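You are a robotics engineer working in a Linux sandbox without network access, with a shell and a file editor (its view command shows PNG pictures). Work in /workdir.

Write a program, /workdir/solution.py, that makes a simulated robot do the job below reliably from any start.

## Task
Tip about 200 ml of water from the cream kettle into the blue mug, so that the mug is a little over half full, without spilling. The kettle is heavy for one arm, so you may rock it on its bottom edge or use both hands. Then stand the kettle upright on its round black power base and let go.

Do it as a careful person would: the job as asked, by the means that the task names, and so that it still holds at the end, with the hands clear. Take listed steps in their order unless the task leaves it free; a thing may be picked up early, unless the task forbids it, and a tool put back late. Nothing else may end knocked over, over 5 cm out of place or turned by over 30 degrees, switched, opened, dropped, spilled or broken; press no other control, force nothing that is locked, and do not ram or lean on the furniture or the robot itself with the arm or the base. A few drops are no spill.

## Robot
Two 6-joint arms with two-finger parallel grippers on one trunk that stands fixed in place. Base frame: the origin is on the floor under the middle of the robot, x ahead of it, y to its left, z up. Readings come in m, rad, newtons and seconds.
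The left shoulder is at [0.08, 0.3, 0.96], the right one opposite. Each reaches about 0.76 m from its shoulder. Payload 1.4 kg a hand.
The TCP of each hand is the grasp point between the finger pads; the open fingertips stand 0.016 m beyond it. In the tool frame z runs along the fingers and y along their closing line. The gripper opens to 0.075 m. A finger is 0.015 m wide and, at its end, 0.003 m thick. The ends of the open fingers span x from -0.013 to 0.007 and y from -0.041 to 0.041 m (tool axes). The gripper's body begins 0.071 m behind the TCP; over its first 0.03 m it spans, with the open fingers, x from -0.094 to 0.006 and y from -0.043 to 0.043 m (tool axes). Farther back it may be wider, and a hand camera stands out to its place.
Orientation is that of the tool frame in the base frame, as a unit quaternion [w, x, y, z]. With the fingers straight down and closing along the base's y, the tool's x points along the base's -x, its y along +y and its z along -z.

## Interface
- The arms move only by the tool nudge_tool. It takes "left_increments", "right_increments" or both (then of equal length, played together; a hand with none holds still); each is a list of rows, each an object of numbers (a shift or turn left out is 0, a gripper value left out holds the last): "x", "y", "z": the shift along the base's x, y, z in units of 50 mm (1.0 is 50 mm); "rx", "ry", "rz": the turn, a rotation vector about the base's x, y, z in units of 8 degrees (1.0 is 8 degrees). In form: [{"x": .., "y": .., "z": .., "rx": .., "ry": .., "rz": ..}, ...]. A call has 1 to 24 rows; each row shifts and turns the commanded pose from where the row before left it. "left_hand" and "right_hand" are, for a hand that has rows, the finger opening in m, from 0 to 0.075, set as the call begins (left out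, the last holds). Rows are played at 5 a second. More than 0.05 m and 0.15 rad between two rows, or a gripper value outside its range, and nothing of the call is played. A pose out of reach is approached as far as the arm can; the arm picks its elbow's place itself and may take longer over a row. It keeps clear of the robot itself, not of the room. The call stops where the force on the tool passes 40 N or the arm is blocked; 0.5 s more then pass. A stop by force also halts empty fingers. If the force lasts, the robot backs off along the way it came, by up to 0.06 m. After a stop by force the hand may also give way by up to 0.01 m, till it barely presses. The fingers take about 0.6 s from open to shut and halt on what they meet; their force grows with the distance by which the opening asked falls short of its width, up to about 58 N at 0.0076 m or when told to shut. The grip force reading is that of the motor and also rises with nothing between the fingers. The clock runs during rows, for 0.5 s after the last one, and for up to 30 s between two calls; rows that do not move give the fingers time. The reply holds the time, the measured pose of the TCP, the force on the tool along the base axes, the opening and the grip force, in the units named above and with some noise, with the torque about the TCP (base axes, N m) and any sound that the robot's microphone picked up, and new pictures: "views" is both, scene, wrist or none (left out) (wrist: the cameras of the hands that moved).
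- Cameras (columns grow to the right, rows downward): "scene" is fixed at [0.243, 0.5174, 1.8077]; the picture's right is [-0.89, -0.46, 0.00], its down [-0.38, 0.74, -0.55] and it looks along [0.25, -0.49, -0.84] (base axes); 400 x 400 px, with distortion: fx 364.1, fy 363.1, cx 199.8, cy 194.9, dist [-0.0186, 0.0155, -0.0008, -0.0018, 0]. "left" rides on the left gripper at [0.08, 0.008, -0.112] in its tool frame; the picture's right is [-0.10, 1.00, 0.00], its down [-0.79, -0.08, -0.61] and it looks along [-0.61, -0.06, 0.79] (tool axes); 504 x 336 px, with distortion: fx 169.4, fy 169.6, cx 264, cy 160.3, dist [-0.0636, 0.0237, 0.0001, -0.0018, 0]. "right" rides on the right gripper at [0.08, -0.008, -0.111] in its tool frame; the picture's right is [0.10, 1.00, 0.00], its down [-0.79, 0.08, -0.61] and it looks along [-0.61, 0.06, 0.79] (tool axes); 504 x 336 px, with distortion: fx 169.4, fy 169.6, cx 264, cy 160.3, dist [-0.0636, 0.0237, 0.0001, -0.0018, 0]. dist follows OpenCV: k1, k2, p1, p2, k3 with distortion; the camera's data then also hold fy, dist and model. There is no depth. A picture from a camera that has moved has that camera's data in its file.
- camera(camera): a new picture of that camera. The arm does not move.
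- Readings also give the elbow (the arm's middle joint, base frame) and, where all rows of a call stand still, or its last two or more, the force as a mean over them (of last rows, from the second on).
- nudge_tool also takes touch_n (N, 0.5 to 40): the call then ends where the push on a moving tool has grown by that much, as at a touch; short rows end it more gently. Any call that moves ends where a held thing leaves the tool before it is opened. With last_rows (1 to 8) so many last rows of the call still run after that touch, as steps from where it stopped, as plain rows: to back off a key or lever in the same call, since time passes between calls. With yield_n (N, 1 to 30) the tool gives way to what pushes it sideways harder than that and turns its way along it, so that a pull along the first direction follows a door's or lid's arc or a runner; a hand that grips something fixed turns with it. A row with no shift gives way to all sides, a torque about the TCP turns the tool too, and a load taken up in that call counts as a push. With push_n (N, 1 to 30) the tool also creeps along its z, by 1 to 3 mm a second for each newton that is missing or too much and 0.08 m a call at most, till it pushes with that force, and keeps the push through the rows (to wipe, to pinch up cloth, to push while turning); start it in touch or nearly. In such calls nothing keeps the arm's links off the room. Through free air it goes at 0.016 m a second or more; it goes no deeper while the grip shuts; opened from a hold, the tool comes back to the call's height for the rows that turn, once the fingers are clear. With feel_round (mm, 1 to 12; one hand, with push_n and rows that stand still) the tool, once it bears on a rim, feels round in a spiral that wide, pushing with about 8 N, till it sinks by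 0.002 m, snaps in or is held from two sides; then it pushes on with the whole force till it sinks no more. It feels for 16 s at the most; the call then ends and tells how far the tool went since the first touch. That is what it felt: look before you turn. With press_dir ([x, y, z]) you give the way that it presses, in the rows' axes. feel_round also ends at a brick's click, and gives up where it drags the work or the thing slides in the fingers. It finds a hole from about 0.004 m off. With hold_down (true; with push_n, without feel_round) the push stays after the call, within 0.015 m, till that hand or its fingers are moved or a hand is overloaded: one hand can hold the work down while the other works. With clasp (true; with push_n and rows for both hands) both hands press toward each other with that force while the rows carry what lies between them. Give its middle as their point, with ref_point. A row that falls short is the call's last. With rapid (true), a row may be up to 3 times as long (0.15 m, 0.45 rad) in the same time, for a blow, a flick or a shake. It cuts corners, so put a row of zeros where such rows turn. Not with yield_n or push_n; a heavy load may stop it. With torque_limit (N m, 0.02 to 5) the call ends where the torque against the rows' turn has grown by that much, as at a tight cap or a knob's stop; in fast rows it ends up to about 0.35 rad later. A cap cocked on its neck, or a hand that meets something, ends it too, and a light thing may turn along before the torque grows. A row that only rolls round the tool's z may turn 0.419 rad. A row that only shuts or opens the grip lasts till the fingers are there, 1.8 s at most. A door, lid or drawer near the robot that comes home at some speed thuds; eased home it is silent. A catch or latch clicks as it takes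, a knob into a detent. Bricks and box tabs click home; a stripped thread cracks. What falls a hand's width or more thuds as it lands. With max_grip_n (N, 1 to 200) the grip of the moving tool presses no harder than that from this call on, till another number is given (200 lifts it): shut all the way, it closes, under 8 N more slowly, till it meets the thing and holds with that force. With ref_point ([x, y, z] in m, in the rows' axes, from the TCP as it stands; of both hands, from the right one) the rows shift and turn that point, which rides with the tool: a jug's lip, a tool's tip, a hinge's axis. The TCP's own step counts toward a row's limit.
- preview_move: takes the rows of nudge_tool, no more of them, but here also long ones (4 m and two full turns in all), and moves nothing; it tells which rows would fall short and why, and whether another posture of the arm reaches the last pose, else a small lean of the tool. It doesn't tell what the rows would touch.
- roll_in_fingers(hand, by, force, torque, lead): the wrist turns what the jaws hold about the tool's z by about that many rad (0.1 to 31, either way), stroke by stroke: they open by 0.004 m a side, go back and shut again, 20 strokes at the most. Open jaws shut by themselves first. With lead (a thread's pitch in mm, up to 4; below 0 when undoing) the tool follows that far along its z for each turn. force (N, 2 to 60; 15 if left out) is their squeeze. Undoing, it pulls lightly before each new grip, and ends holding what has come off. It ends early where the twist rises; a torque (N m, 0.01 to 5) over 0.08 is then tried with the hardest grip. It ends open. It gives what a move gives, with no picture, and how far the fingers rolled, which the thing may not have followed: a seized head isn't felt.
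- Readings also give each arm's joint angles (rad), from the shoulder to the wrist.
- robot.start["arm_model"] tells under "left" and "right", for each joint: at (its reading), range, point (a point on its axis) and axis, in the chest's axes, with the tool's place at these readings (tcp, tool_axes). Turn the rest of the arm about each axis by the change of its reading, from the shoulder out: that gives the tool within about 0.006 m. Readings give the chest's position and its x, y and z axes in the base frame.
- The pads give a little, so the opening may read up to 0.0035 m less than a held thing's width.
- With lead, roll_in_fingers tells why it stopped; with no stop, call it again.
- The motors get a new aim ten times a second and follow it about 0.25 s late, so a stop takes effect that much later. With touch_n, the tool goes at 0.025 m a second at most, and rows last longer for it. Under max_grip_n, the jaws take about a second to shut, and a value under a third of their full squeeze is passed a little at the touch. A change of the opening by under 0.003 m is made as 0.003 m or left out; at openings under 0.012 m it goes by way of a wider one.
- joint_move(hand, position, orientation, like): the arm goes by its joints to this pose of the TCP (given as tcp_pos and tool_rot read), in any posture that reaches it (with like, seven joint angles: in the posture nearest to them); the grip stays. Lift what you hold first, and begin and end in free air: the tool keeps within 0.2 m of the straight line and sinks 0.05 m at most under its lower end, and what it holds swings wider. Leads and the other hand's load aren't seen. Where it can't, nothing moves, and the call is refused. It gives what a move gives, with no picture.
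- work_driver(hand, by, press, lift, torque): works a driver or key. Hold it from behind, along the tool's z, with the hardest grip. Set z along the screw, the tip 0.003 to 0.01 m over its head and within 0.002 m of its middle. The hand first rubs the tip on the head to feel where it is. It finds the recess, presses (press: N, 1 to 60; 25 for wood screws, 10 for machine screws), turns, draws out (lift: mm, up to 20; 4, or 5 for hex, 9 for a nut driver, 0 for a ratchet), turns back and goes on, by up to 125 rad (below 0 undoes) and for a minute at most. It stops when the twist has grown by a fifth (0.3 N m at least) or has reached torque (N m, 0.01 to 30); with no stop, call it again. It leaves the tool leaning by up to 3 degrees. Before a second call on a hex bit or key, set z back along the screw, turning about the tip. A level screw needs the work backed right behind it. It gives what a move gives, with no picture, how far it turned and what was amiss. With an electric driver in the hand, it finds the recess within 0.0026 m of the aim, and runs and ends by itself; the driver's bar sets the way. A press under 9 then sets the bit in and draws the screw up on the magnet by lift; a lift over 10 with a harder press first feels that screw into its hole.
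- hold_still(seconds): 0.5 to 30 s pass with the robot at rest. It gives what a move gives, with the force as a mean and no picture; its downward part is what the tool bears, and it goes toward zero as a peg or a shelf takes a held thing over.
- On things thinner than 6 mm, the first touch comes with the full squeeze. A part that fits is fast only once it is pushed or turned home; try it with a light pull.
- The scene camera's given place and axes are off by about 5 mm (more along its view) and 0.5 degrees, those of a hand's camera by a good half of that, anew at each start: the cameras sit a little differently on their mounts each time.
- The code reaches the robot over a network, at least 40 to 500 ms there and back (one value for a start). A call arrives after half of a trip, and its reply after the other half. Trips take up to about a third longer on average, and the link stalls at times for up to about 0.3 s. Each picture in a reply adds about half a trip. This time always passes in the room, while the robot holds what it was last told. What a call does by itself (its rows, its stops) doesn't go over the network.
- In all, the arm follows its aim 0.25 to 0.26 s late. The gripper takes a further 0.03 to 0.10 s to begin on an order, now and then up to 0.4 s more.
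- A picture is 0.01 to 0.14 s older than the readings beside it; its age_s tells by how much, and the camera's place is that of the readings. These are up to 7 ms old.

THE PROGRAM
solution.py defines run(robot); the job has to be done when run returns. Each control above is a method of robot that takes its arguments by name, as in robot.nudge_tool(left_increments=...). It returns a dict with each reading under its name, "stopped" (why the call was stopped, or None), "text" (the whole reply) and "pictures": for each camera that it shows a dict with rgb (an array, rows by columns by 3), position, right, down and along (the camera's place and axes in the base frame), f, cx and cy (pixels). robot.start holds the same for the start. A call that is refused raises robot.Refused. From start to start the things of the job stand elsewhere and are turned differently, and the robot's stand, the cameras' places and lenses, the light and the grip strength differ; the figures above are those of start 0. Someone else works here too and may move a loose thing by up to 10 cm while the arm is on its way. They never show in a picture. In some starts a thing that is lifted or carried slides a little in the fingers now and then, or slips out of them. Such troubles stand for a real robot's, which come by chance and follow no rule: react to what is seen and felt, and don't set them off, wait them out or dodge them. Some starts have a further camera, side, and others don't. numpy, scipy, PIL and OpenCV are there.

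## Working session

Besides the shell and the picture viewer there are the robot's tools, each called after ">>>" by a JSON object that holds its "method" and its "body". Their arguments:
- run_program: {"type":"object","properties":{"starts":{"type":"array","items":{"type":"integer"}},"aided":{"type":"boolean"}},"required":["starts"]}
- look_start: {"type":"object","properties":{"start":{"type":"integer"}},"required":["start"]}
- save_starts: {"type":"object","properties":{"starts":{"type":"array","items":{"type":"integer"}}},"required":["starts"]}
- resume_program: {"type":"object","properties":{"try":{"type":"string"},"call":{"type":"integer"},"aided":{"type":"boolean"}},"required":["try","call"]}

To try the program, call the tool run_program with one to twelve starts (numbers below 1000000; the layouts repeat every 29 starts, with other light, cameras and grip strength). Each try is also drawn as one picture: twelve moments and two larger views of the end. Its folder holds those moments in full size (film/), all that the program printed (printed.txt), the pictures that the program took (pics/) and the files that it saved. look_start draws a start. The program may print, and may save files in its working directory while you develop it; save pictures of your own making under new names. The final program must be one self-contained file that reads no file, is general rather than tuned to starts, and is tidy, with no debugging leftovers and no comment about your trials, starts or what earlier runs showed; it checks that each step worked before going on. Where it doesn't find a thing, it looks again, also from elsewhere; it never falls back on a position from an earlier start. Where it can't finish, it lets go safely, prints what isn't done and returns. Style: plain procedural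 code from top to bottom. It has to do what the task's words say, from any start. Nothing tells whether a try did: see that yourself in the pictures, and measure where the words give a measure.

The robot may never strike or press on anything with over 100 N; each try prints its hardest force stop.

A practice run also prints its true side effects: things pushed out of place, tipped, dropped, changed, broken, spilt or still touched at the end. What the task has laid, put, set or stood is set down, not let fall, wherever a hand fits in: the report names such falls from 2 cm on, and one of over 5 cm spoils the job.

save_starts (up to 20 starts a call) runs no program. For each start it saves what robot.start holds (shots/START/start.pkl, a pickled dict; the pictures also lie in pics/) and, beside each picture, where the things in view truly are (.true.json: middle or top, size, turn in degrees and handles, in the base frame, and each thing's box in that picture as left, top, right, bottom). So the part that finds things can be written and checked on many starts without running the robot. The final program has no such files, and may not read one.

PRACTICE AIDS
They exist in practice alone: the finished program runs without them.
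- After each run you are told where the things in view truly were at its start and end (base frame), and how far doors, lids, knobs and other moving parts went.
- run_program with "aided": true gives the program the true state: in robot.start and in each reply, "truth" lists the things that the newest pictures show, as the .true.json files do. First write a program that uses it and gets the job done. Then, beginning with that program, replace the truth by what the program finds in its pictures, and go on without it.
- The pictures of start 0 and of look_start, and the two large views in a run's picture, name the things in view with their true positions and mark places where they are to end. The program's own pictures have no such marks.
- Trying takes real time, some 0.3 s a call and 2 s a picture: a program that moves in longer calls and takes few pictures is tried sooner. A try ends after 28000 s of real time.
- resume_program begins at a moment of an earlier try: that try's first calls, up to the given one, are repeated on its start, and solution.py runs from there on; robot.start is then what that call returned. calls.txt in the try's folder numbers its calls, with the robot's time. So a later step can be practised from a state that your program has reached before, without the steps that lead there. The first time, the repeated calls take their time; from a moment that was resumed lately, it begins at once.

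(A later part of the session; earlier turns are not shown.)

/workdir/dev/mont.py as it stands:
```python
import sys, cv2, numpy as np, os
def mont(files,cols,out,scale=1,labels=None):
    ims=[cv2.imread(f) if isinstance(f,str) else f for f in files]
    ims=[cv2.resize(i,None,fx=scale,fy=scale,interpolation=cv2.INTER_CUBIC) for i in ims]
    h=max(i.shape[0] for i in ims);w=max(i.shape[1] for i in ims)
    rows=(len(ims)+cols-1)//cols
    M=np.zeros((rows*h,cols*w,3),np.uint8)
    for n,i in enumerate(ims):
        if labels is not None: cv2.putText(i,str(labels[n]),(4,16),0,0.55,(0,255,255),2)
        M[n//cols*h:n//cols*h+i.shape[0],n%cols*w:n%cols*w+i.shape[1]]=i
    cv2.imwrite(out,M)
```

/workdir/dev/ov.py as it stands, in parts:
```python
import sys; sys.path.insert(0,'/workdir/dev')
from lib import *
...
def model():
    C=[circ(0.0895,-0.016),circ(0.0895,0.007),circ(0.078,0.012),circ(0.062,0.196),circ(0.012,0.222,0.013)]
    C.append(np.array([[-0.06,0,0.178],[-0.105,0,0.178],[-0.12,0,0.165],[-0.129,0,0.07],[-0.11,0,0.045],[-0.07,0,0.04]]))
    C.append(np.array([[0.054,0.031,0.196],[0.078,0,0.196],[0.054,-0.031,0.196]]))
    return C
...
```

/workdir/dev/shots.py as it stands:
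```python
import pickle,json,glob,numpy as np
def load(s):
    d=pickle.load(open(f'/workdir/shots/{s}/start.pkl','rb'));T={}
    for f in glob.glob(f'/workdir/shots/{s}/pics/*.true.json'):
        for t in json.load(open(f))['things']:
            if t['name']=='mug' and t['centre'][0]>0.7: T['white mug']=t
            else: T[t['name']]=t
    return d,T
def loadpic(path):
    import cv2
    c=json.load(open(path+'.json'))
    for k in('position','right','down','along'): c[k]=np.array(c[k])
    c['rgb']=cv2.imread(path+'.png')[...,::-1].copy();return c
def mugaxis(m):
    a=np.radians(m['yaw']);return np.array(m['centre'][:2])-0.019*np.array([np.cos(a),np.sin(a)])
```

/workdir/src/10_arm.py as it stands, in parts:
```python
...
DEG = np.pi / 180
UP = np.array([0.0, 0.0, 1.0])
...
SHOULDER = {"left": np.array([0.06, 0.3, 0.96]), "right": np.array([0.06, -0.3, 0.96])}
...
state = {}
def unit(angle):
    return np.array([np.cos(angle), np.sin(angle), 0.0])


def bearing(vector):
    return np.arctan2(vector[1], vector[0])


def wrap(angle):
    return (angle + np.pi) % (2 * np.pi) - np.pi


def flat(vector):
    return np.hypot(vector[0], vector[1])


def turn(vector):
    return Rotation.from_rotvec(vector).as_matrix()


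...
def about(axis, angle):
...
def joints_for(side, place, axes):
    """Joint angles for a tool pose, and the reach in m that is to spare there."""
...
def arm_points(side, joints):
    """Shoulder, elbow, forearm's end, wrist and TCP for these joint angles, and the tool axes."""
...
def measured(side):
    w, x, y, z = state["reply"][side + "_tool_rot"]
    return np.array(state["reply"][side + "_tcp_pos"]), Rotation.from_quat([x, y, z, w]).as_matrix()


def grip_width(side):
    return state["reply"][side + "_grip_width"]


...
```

View /workdir/view/k.png

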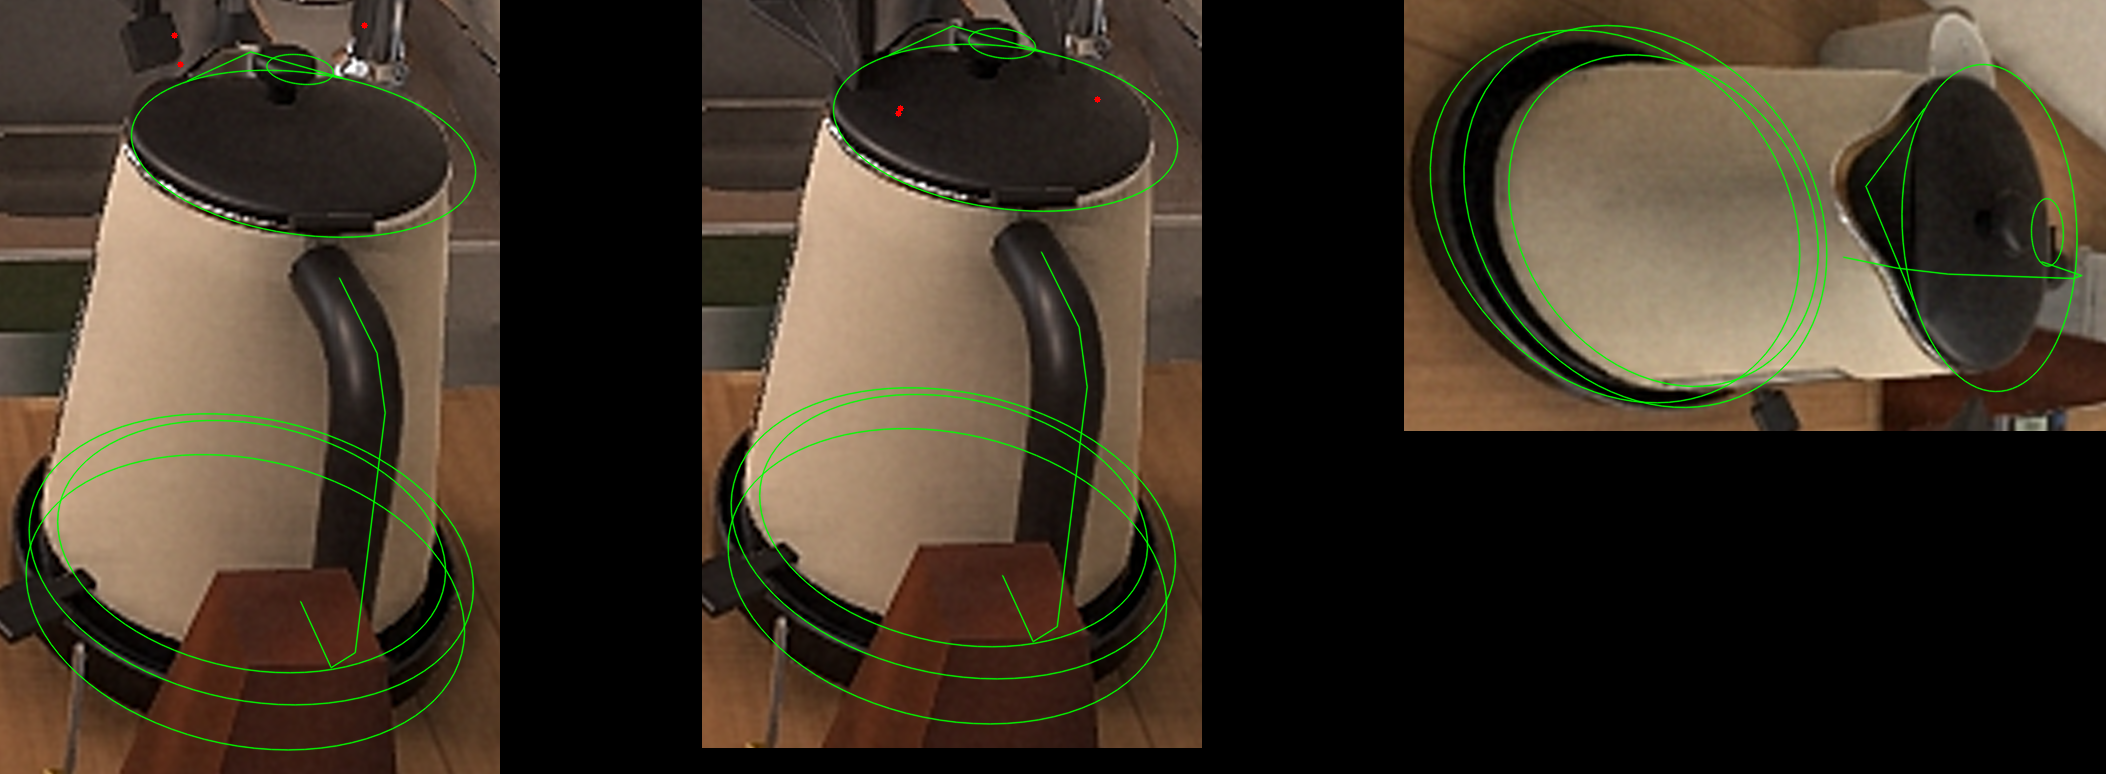

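```bash
cd /workdir; cat > src/20_see.py <<'E'


# The things. A kettle's axes stand on the middle of its foot, x toward the spout; a mug's x is its handle.
BENCH, FOOT = 0.86, 0.876
S = dict(r0=0.078, r1=0.058, band=0.014, top=0.196, lid=0.057, lidz=0.199, beak=0.077, beakw=0.3, base=0.0895, basez=0.007,
         h0=0.178, h1=0.100, h2=0.115, h2z=0.160, h3=0.130, h3z=0.070, h4=0.113, h4z=0.045, h5=0.038, tube=0.011,
         ga=90.0, gw=0.0125, g0=0.040, g1=0.155, knob=0.013, knobz=0.221, knobr=0.012, knobh=0.006,
         mr=0.039, mfoot=0.038, mtop=0.095, mh0=0.078, mh1=0.071, mh1z=0.055, mh2=0.025, mtube=0.0055)
DARK, BLUE, ANY = 0, 1, 2


def kettle_radius(z):
    return S['r0'] + (S['r1'] - S['r0']) * z / 0.196


def ring(radius, z, count):
    angles = np.linspace(-np.pi, np.pi, count, endpoint=False)
    return np.c_[radius * np.cos(angles), radius * np.sin(angles), np.full(count, z)]


def edge(points, inside, kind, keep=True, closed=False):
    """Rows of an outline: a point, its tangent, the way to the thing's own side, and the kind of edge."""
    along = np.roll(points, -1, 0) - np.roll(points, 1, 0) if closed else np.gradient(points, axis=0)
    inward = inside - points
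    along, inward = (v / np.linalg.norm(v, axis=1, keepdims=True) for v in (along, inward))
    return np.c_[points, along, inward, np.full(len(points), kind), np.broadcast_to(keep, len(points))]


def smooth_path(corners, count):
    """Evenly spaced points on a rounded path through (x, z) corners."""
    path = np.array([[x, 0, z] for x, z in corners])
    lengths = np.r_[0, np.cumsum(np.linalg.norm(np.diff(path, axis=0), axis=1))]
    return np.stack([np.interp(np.linspace(0, lengths[-1], count), lengths, c) for c in path.T], 1)


def tube_edges(path, radius, eye, kind):
    aside = np.cross(np.gradient(path, axis=0), eye - path)
    aside *= radius / np.linalg.norm(aside, axis=1, keepdims=True)
    return [edge(path + sign * aside, path, kind) for sign in (-1, 1)]


def cone_edges(low, high, eye, kind, count):
    """The two sides of a cone's silhouette, between rings given as (radius, z)."""
    slope = (high[0] - low[0]) / (high[1] - low[1])
    half = np.arccos(np.clip((low[0] + slope * (eye[2] - low[1])) / flat(eye), -1, 1))
    radii, heights = np.linspace(low, high, count).T
    axis = heights[:, None] * UP
    return [edge(axis + radii[:, None] * unit(bearing(eye) + sign * half), axis, kind, 0 < half < np.pi) for sign in (-1, 1)]


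def drop_hidden(rows, eye, radius_at, top):
    """Unmarks the rows that lie behind a round body."""
    sight = eye - rows[:, :3]
    sight /= np.linalg.norm(sight, axis=1, keepdims=True)
    probe = rows[:, None, :3] + sight[:, None] * np.linspace(0.004, 0.24, 40)[:, None]
    z = probe[..., 2]
    within = (z > 0) & (z < top) & (np.hypot(probe[..., 0], probe[..., 1]) < radius_at(z) - 0.0015)
    rows[within.any(1), 10] = 0
    return rows


def handle_path(count):
    return smooth_path([(-0.066, S['h0']), (-S['h1'], S['h0']), (-S['h2'], S['h2z']), (-S['h3'], S['h3z']), (-S['h4'], S['h4z']), (-0.080, S['h5'])], count)


def kettle_outline(eye):
    rim = ring(S['r1'], S['top'], 64)
    rim[:, :2] *= 1 + (S['beak'] / S['r1'] - 1) * np.exp(-(np.arctan2(rim[:, 1:2], rim[:, :1]) / S['beakw']) ** 2)
    band = ring(kettle_radius(S['band']), S['band'], 64)
    heights = np.r_[np.linspace(S['g0'], S['g1'], 12), S['g1'], np.linspace(S['g1'], S['g0'], 12), S['g0']]
    across = np.r_[np.full(12, -S['gw']), 0, np.full(12, S['gw']), 0]
    angles = S['ga'] * DEG + across / kettle_radius(heights)
    gauge = np.c_[kettle_radius(heights) * np.cos(angles), kettle_radius(heights) * np.sin(angles), heights]
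    near = lambda points: (points * (eye - points))[:, :2].sum(1) > 0.25 * np.hypot(*points[:, :2].T) * np.linalg.norm(eye - points, axis=1)
    handle = handle_path(22)
    body = np.vstack([edge(rim, (S['top'] + 0.006) * UP, DARK, closed=True),
                      edge(band, band - UP, DARK, near(band), closed=True),
                      edge(gauge, gauge.mean(0), DARK, near(gauge), closed=True),
                      *cone_edges((kettle_radius(0.03), 0.03), (kettle_radius(0.18), 0.18), eye, ANY, 14)])
    sight = (eye - body[:, :3]) / np.linalg.norm(eye - body[:, :3], axis=1, keepdims=True)
    offset = handle_path(40)[None] - body[:, None, :3]
    ahead = (offset * sight[:, None]).sum(2)
    body[((ahead > 0) & ((offset**2).sum(2) - ahead**2 < 0.015**2)).any(1), 10] = 0
    return drop_hidden(np.vstack([body, *tube_edges(handle, S['tube'], eye, DARK)]), eye, kettle_radius, 0.195)


def base_outline(eye, kettle_on=True):
    low, high = ring(S['base'], BENCH - FOOT, 48), ring(S['base'], S['basez'], 48)
    front = (low * (eye - low))[:, :2].sum(1) > 0
    rows = np.vstack([edge(low, 0 * UP, DARK, front, closed=True), edge(high, 0 * UP, DARK, ~front, closed=True)])
    return drop_hidden(rows, eye, lambda z: kettle_radius(z) + 0.008, 0.2)


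def mug_outline(eye):
    rim, foot = ring(S['mr'], S['mtop'], 36), ring(S['mfoot'], 0.002, 36)
    front = (foot * (eye - foot))[:, :2].sum(1) > 0
    t = np.linspace(-1.3, 1.3, 12)
    handle = np.c_[0.039 + (S['mh1'] - 0.039) * np.cos(t), 0 * t, S['mh1z'] + S['mh2'] * np.sin(t)]
    rows = np.vstack([edge(rim, S['mtop'] * UP, ANY, closed=True), edge(foot, 0.01 * UP, BLUE, front, closed=True),
                      *cone_edges((S['mfoot'], 0.012), (S['mr'], 0.085), eye, BLUE, 8), *tube_edges(handle, S['mtube'], eye, ANY)])
    return drop_hidden(rows, eye, lambda z: 0.038, 0.094)


def project(picture, points):
    """Pixels of points in the base frame."""
    offset = points - picture["position"]
    depth = np.maximum(offset @ picture["along"], 0.01)
    x, y = (np.clip(offset @ picture[way] / depth, -2, 2) for way in ("right", "down"))
    k1, k2, p1, p2, k3 = picture.get("dist", np.zeros(5))
    r2 = x * x + y * y
    grow = 1 + r2 * (k1 + r2 * (k2 + r2 * k3))
    u = x * grow + 2 * p1 * x * y + p2 * (r2 + 2 * x * x)
    v = y * grow + 2 * p2 * x * y + p1 * (r2 + 2 * y * y)
    return np.stack([picture["f"] * u + picture["cx"], picture.get("fy", picture["f"]) * v + picture["cy"]], -1)


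def robot_mask(picture, camera):
    """The pixels that the robot's own arms and hands may cover."""
    mask = np.zeros(picture["rgb"].shape[:2], np.uint8)
    for side in SHOULDER:
        place, axes = measured(side)
        half = grip_width(side) / 2
        parts = [[(x, sign * y, z) for z, xs, ys in ((0.018, (-0.013, 0.007), (half, half + 0.004)),
                                                     (-0.062, (-0.09, 0.007), (half, half + 0.028))) for x in xs for y in ys] for sign in (-1, 1)]
        parts.append([(x, y, z) for x in (-0.094, 0.008) for y in (-0.05, 0.05) for z in (-0.055, -0.14)])
        for part in parts:
            corners = project(picture, place + np.array(part) @ axes.T)
            cv2.fillConvexPoly(mask, cv2.convexHull(corners.astype(np.int32)), 1)
        if side != camera:
            points = arm_points(side, joints_for(side, place, axes)[0])[0]
            for point in np.vstack([np.linspace(a, b, 8) for a, b in zip(points[:3], points[1:4])]):
                depth = (point - picture["position"]) @ picture["along"]
                if depth > 0.08:
                    cv2.circle(mask, project(picture, point).astype(int).tolist(), int(0.05 * picture["f"] / depth), 1, -1)
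    return cv2.dilate(mask, np.ones((7, 7), np.uint8))


def prepare(picture, camera):
    """Adds layers to a picture: log brightness, warmth of colour, and 1 where the robot isn't in the way."""
    picture = {key: np.array(value, float) if key in ("position", "right", "down", "along") else value
               for key, value in picture.items()}
    rgb = cv2.GaussianBlur(picture["rgb"].astype(np.float32), (0, 0), 0.7)
    shade = np.log(rgb.mean(2) + 30)
    warmth = np.log((rgb[..., 0] + 20) / (rgb[..., 2] + 20))
    picture["layers"] = np.dstack([shade, warmth, 1 - robot_mask(picture, camera)]).astype(np.float32)
    picture["pivot"] = measured(camera)[0] if camera in SHOULDER else picture["position"]
    return picture


def sample(layers, pixels):
    """The layers at pixels of any shape; 0 beyond the picture."""
    grid = pixels.reshape(-1, pixels.shape[-2], 2).astype(np.float32)
    values = [cv2.remap(layers, part[..., 0], part[..., 1], cv2.INTER_LINEAR) for part in np.array_split(grid, len(grid) // 30000 + 1)]
    return np.concatenate(values).reshape(*pixels.shape[:-1], -1)


def edge_strength(layers, pixels, normals, kinds, gap=1.0):
    """How well the picture shows edges of these kinds at pixels (..., n, 2), and whether they can be seen."""
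    inner, outer = sample(layers, pixels + gap * normals), sample(layers, pixels - gap * normals)
    darker, bluer = np.moveaxis(outer - inner, -1, 0)[:2]
    strength = np.where(kinds == DARK, darker, np.where(kinds == BLUE, bluer, np.hypot(darker, 1.5 * bluer)))
    seen = np.minimum(inner[..., 2], outer[..., 2]) > 0.99
    return np.maximum(strength, 0) * seen, seen


def as_read(picture, points, error):
    """Where points seem to be for a camera whose pose is off by error (a turn about its pivot, then a shift)."""
    return picture["pivot"] + (points - picture["pivot"] - error[3:6]) @ turn(error[:3])


def outline_in(picture, model, values):
    """The model's visible outline: a function that gives its pixels for other values, its normals and its kinds."""
    eye = picture["pivot"] + values[3:6] + turn(values[:3]) @ (picture["position"] - picture["pivot"])
    parts = [outline((eye - origin) @ axes) for outline, origin, axes in model(values[6:])]
    parts = [rows[rows[:, 10] > 0] for rows in parts]

    def pixels(values, nudge=None):
        points = [origin + (rows[:, :3] + (0 if nudge is None else 0.001 * rows[:, nudge:nudge + 3])) @ axes.T
                  for rows, (_, origin, axes) in zip(parts, model(values[6:]))]
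        return project(picture, as_read(picture, np.vstack(points), values))

    here = pixels(values)
    along, inward = pixels(values, 3) - here, pixels(values, 6) - here
    normals = along[:, ::-1] * [1, -1] / (np.linalg.norm(along, axis=1, keepdims=True) + 1e-9)
    normals *= np.sign((normals * inward).sum(1, keepdims=True))
    return pixels, normals, np.vstack(parts)[:, 9]


def refine(picture, model, values, prior, spread, reaches=(6, 4, 3, 2, 2)):
    """Pulls the model onto the picture's edges. Gives the values, the share of edges found and the share in sight."""
    free = np.flatnonzero(spread)
    for reach in reaches:
        pixels, normals, kinds = outline_in(picture, model, values)
        here, offsets = pixels(values), np.arange(-reach, reach + 0.1, 0.25)
        strength, seen = edge_strength(picture["layers"], here + offsets[:, None, None] * normals, normals, kinds)
        best = np.argmax(strength * np.exp(-0.5 * (offsets[:, None] / (1.2 * reach)) ** 2) ** 0.5, 0)
        miss, height = offsets[best], strength[best, np.arange(len(best))]
        trust = np.clip((height - 0.03) / 0.12, 0, 1) * seen.all(0) * (np.abs(miss) < reach)
        slopes = np.stack([((pixels(values + 1e-4 * np.eye(len(values))[k]) - here) * normals).sum(1) / 1e-4 for k in free], 1)
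        step = np.zeros(len(free))
        for _ in range(4):
            weight = trust / (1 + ((miss - slopes @ step) / (0.3 * reach)) ** 2) / 1.5**2
            step = np.linalg.solve(slopes.T @ (weight[:, None] * slopes) + np.diag(spread[free] ** -2.0),
                                   slopes.T @ (weight * miss) + (prior - values)[free] / spread[free] ** 2)
        values = values.copy()
        values[free] += step
    in_sight = seen.all(0)
    found = trust * np.exp(-0.5 * (miss - slopes @ step) ** 2)
    return values, found.sum() / max(in_sight.sum(), 1), in_sight.mean()


def kettle_axes(spout, tilt=0.0, lean=0.0):
    return about("z", spout) @ about("y", tilt) @ about("x", lean)


def standing_kettle(values):
    """Values: the kettle's x, y and spout bearing, and the base's offset from it."""
    x, y, spout, base_x, base_y = values
    return [(kettle_outline, np.array([x, y, FOOT]), about("z", spout)),
            (base_outline, np.array([x + base_x, y + base_y, FOOT]), np.eye(3))]


def standing_mug(values):
    """Values: the mug's x, y and handle bearing."""
    return [(mug_outline, np.array([values[0], values[1], BENCH]), about("z", values[2]))]
E
cat > dev/vis.py <<'E'
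import sys,glob,pickle,json,os; sys.path.insert(0,'/workdir/dev')
for f in sorted(glob.glob('/workdir/src/[12]*.py')): exec(compile(open(f).read(),f,'exec'))
from shots import load,loadpic
from mont import mont
np.set_printoptions(precision=4,suppress=True,linewidth=170)
def tk(T):
    k=T['kettle'];a=k['yaw']*DEG;return np.r_[np.array(k['centre'][:2])-0.0315*unit(a)[:2],wrap(a+np.pi),0,0]
def tm(T):
    k=T['mug'];a=k['yaw']*DEG;return np.r_[np.array(k['centre'][:2])-0.019*unit(a)[:2],a]
def wristpic(path,width=0.075):
    "a saved wrist picture; the hand's pose is rebuilt from the camera's"
    c=loadpic(path);side=path.split('_')[-1];sg=1 if side=='left' else -1
    M=np.array([[-0.10*sg,1,0],[-0.79,-0.08*sg,-0.61],[-0.61,-0.06*sg,0.79]]).T
    u,_,v=np.linalg.svd(np.c_[c['right'],c['down'],c['along']]@M.T);R=u@v
    p=c['position']-R@[0.08,0.008*sg,-0.112];q=Rotation.from_matrix(R).as_quat()
    other='right' if sg==1 else 'left'
    state['reply']={side+'_tcp_pos':p,side+'_tool_rot':q[[3,0,1,2]],side+'_grip_width':width,other+'_tcp_pos':[0.0,-0.7*sg,0.8],other+'_tool_rot':[0,0,1,0],other+'_grip_width':0.075}
    return prepare(c,side)
def overlay(pic,model,values,s=3,margin=14,mask=False):
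    im=pic['rgb'][...,::-1].copy()
    if mask: im[pic['layers'][...,2]<0.5,2]=120
    im=cv2.resize(im,None,fx=s,fy=s,interpolation=cv2.INTER_CUBIC)
    px,n,k=outline_in(pic,model,values);u=(px(values)+0.5)*s-0.5
    for x,kk in zip(u,k): cv2.circle(im,tuple(np.round(x*16).astype(int).tolist()),16,[(0,255,0),(0,255,255),(0,0,255)][int(kk)],-1,cv2.LINE_AA,4)
    a=np.maximum(u.min(0)-margin*s,0).astype(int);b=(u.max(0)+margin*s).astype(int)
    return im[a[1]:b[1],a[0]:b[0]].copy()
def coarse(pic,model,values,span=40):
    px,n,k=outline_in(pic,model,values);g=np.arange(-span,span+1,2.0);sh=np.stack(np.meshgrid(g,g),-1).reshape(-1,1,2)
    st,seen=edge_strength(pic['layers'],px(values)+sh,n,k,2.5);b=sh[np.argmax(np.minimum(st,0.4).mean(1)),0]
    J=np.stack([(px(values+1e-4*np.eye(len(values))[i])-px(values)).mean(0)/1e-4 for i in range(6)],1);W=np.diag([0.05]*3+[0.01]*3)**2
    v=values.copy();v[:6]+=W@J.T@np.linalg.solve(J@W@J.T,b);return v
E
cat > /tmp/t.py <<'E'
exec(open('/workdir/dev/vis.py').read())
ims=[]
d,T=load(4)
for f in ('006_left','008_left','009_left','015_right','016_right','003_left'):
    pic=wristpic('runs/012_start4/pics/'+f);pr=np.r_[np.zeros(6),tk(T)]
    v,q,s=refine(pic,standing_kettle,coarse(pic,standing_kettle,pr),pr,np.r_[[0.05]*3,[0.012]*3,0,0,0.02,0,0],(8,6,4,3,2,2));print(f,v[:3]/DEG,v[3:6]*1000,q,s)
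    ims.append(overlay(pic,standing_kettle,v,3.5,mask=True))
for s in (23,4):
    d,T=load(s);state['reply']=d;pic=prepare(d['pictures']['side'],'side');pr=np.r_[np.zeros(6),tk(T)]
    v,q,s=refine(pic,standing_kettle,coarse(pic,standing_kettle,pr,10),pr,np.r_[[0.01]*3,[0.006]*3,0,0,0.0,0,0]);print(v[:3]/DEG,v[3:6]*1000,q,s)
    ims.append(overlay(pic,standing_kettle,v,3.5))
mont(ims,4,'view/k.png')
E
python /tmp/t.py
```

```text
006_left [ 0.4461 -2.1937 -0.0746] [-8.6386 -1.7005  9.7332] 0.748479160111159 0.9347826086956522
008_left [ 0.1793 -2.1857 -0.1544] [-12.8517  -1.8613   9.9025] 0.700158653814814 0.7285714285714285
009_left [ 0.4484 -1.9702 -1.6721] [-6.2595  0.9576  8.1903] 0.6998114547605948 0.7916666666666666
015_right [-0.0091 -2.484  -1.6368] [1.9077 7.231  6.6868] 0.5941575919510034 0.8736263736263736
016_right [ 0.5128 -2.1033 -1.4242] [-2.8459  5.3015 12.067 ] 0.5211045911244565 0.6779661016949152
003_left [-0.1635 -4.2037 -0.6114] [ 6.9856 -3.0818 26.2783] 0.8010206751796575 0.7254901960784313
[ 0.2934  0.0795 -0.0326] [-0.2048 -0.8986 -0.8221] 0.7301893826246939 1.0
[-0.14   -0.3388 -0.2716] [-1.6278  3.6051 -0.5381] 0.5328580516578324 1.0
```

View /workdir/view/k.png

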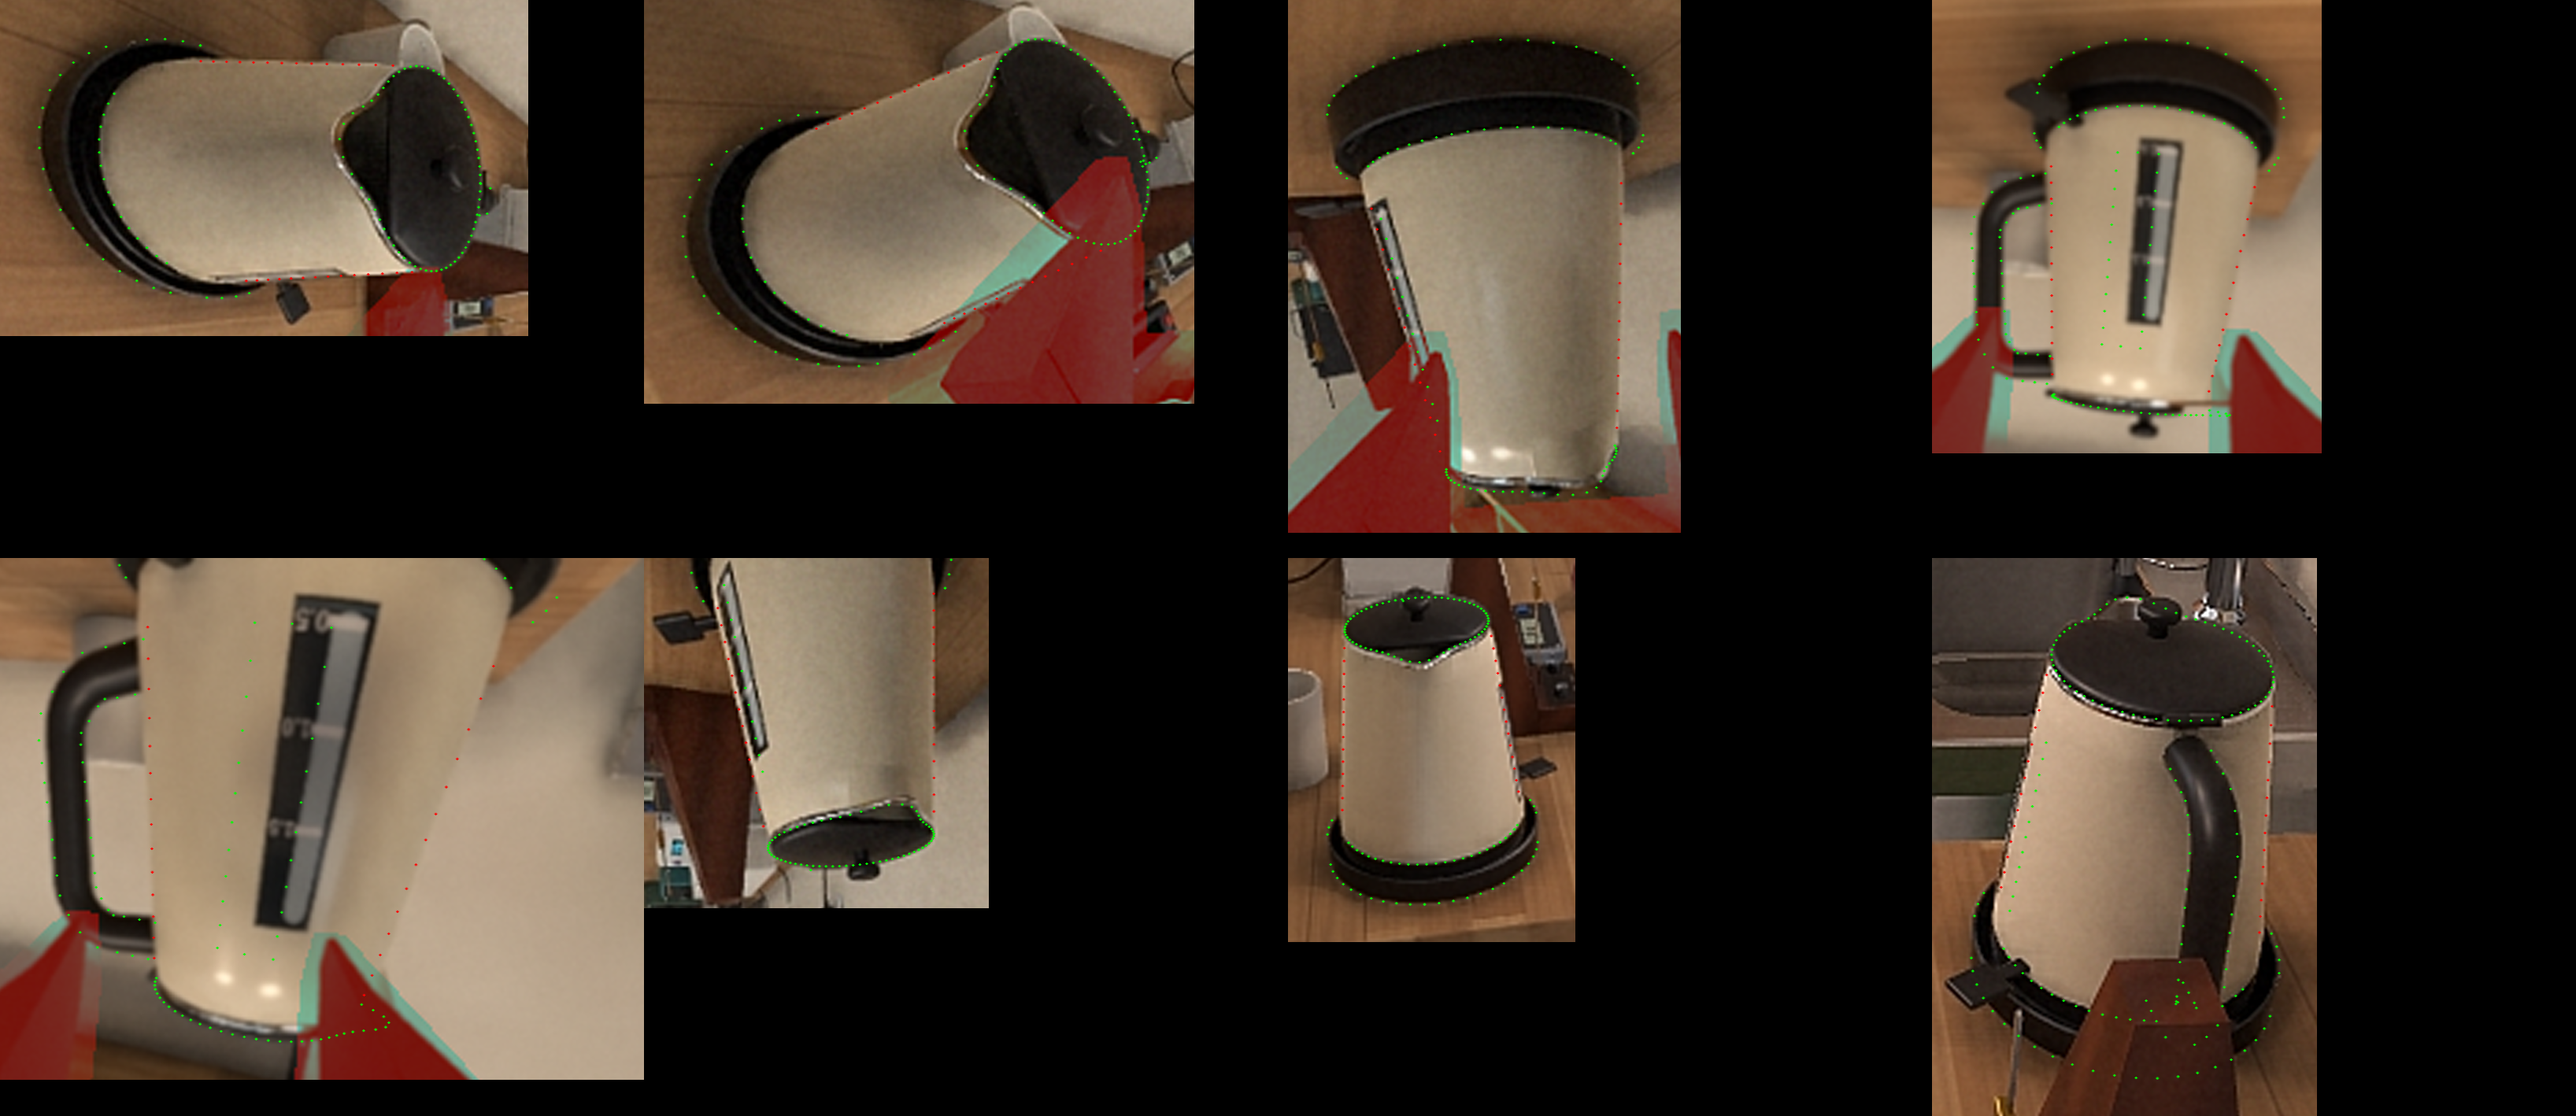

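```bash
cd /workdir; cat > dev/cal.py <<'E'
exec(open('/workdir/dev/vis.py').read())
def calibrate(items,model,names,iters=6,reach=3):
    for it in range(iters):
        H=np.zeros((len(names),)*2);g=np.zeros(len(names));Q=[]
        for I in items:
            pic,pr,sp,w0=I['pic'],I['prior'],I['spread'],I['w']
            v,q,s=refine(pic,model,I['v'],pr,sp,(4,3,2));I['v']=v;Q.append(q)
            if q<0.35: continue
            eye=pic['pivot']+v[3:6]+turn(v[:3])@(pic['position']-pic['pivot'])
            def allrows(): return [(o((eye-c)@a),c,a) for o,c,a in model(v[6:])]
            keep=[r[:,10]>0 for r,_,_ in allrows()]
            def pix(): return project(pic,as_read(pic,np.vstack([c+r[k,:3]@a.T for (r,c,a),k in zip(allrows(),keep)]),v))
            px,n,kinds=outline_in(pic,model,v);here=px(v);R=reach*I.get('r',1);off=np.arange(-R,R+.1,.25)
            st,seen=edge_strength(pic['layers'],here+off[:,None,None]*n,n,kinds);b=np.argmax(st*np.exp(-0.25*(off[:,None]/(1.2*R))**2),0)
            miss=off[b];w=w0*np.clip((st[b,np.arange(len(b))]-0.03)/0.12,0,1)*seen.all(0)*(abs(miss)<R)/(1+(miss/(0.4*R))**2)
            fr=np.flatnonzero(sp);A=np.stack([((px(v+1e-4*np.eye(len(v))[k])-here)*n).sum(1)/1e-4 for k in fr],1);B=[]
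            for nm in names:
                S[nm]+=1e-5;B.append(((pix()-here)*n).sum(1)/1e-5);S[nm]-=1e-5
            B=np.array(B).T;AA=np.linalg.inv(A.T@(w[:,None]*A)+np.diag(sp[fr]**-2.)*2);AB=A.T@(w[:,None]*B)
            H+=B.T@(w[:,None]*B)-AB.T@AA@AB;g+=B.T@(w*miss)-AB.T@AA@(A.T@(w*miss)+2*(pr-v)[fr]/sp[fr]**2)
        reg=np.array([(5.0 if n=='ga' else 0.1 if n=='beakw' else 0.001) for n in names])
        d=np.linalg.solve(H+np.diag(reg**-2.),g)
        for nm,x in zip(names,d): S[nm]+=x
        print(it,round(np.mean(Q),3),round(np.min(Q),3))
    print({n:round(float(S[n]),4) for n in names})
def fixed_items(model,tr,n_extra=0):
    out=[]
    for s in range(40):
        d,T=load(s);state['reply']=d
        for cam in('scene','side'):
            if cam not in d['pictures']: continue
            try: pr=np.r_[np.zeros(6),tr(T)]
            except KeyError: continue
            pic=prepare(d['pictures'][cam],cam);sp=np.r_[[0.008]*3,[0.005]*3,np.zeros(len(pr)-6)]
            v=coarse(pic,model,pr,8);v,q,se=refine(pic,model,v,pr,sp)
            if se>0.6 and q>0.4: out.append(dict(pic=pic,prior=pr,spread=sp,v=v,w=0.3,r=0.7,name=f'{s}{cam}'))
    return out
E
cat > /tmp/t.py <<'E'
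exec(open('/workdir/dev/cal.py').read())
S['ga']=76.;S['g1']=0.148;S['g0']=0.036
items=fixed_items(standing_kettle,tk);print(len(items));d,T=load(4);W=[]
for f in ('006_left','008_left','009_left','011_left','015_right','016_right','003_left'):
    pic=wristpic('runs/012_start4/pics/'+f);pr=np.r_[np.zeros(6),tk(T)];sp=np.r_[[0.05]*3,[0.012]*3,0,0,0.0,0,0]
    v,q,s=refine(pic,standing_kettle,coarse(pic,standing_kettle,pr),pr,sp,(8,6,4,3,2,2));W.append(dict(pic=pic,prior=pr,spread=sp,v=v,w=1.5,r=1.3,name=f))
calibrate(items+W,standing_kettle,'r0 r1 band top beak beakw base basez h0 h1 h2 h2z h3 h3z h4 h4z h5 tube ga gw g0 g1'.split(),8)
for I in W: print(I['name'],I['v'][:3]/DEG,I['v'][3:6]*1000)
mont([overlay(I['pic'],standing_kettle,I['v'],3) for I in W+items[:5]],4,'view/k.png')
E
python /tmp/t.py
```

```text
74
0 0.668 0.502
1 0.747 0.527
2 0.763 0.559
3 0.767 0.569
4 0.769 0.573
5 0.769 0.569
6 0.769 0.57
7 0.769 0.565
{'r0': 0.0817, 'r1': 0.0591, 'band': 0.0156, 'top': 0.1964, 'beak': 0.0767, 'beakw': 0.2531, 'base': 0.0891, 'basez': 0.0027, 'h0': 0.1777, 'h1': 0.1046, 'h2': 0.1215, 'h2z': 0.1587, 'h3': 0.1269, 'h3z': 0.0692, 'h4': 0.1161, 'h4z': 0.046, 'h5': 0.0351, 'tube': 0.0105, 'ga': 76.8915, 'gw': 0.0121, 'g0': 0.0337, 'g1': 0.1406}
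006_left [ 0.2954 -2.3979 -0.2185] [-11.9379   0.7518  12.3374]
008_left [ 0.4077 -2.2634 -0.2255] [-14.4605  -0.8314  12.133 ]
009_left [ 0.6188 -2.3195 -0.0911] [-10.8261  -1.8411   8.8603]
011_left [ 0.9426 -2.8195 -0.9377] [-11.5786   2.1721   9.8621]
015_right [ 0.7178 -1.7605 -2.7849] [-2.3788  8.6466  8.5581]
016_right [ 1.6486 -1.5447 -2.9254] [-6.9     6.3101 11.9671]
003_left [ 0.4403 -3.9171 -0.1619] [-0.1865 -3.305  30.6363]
```

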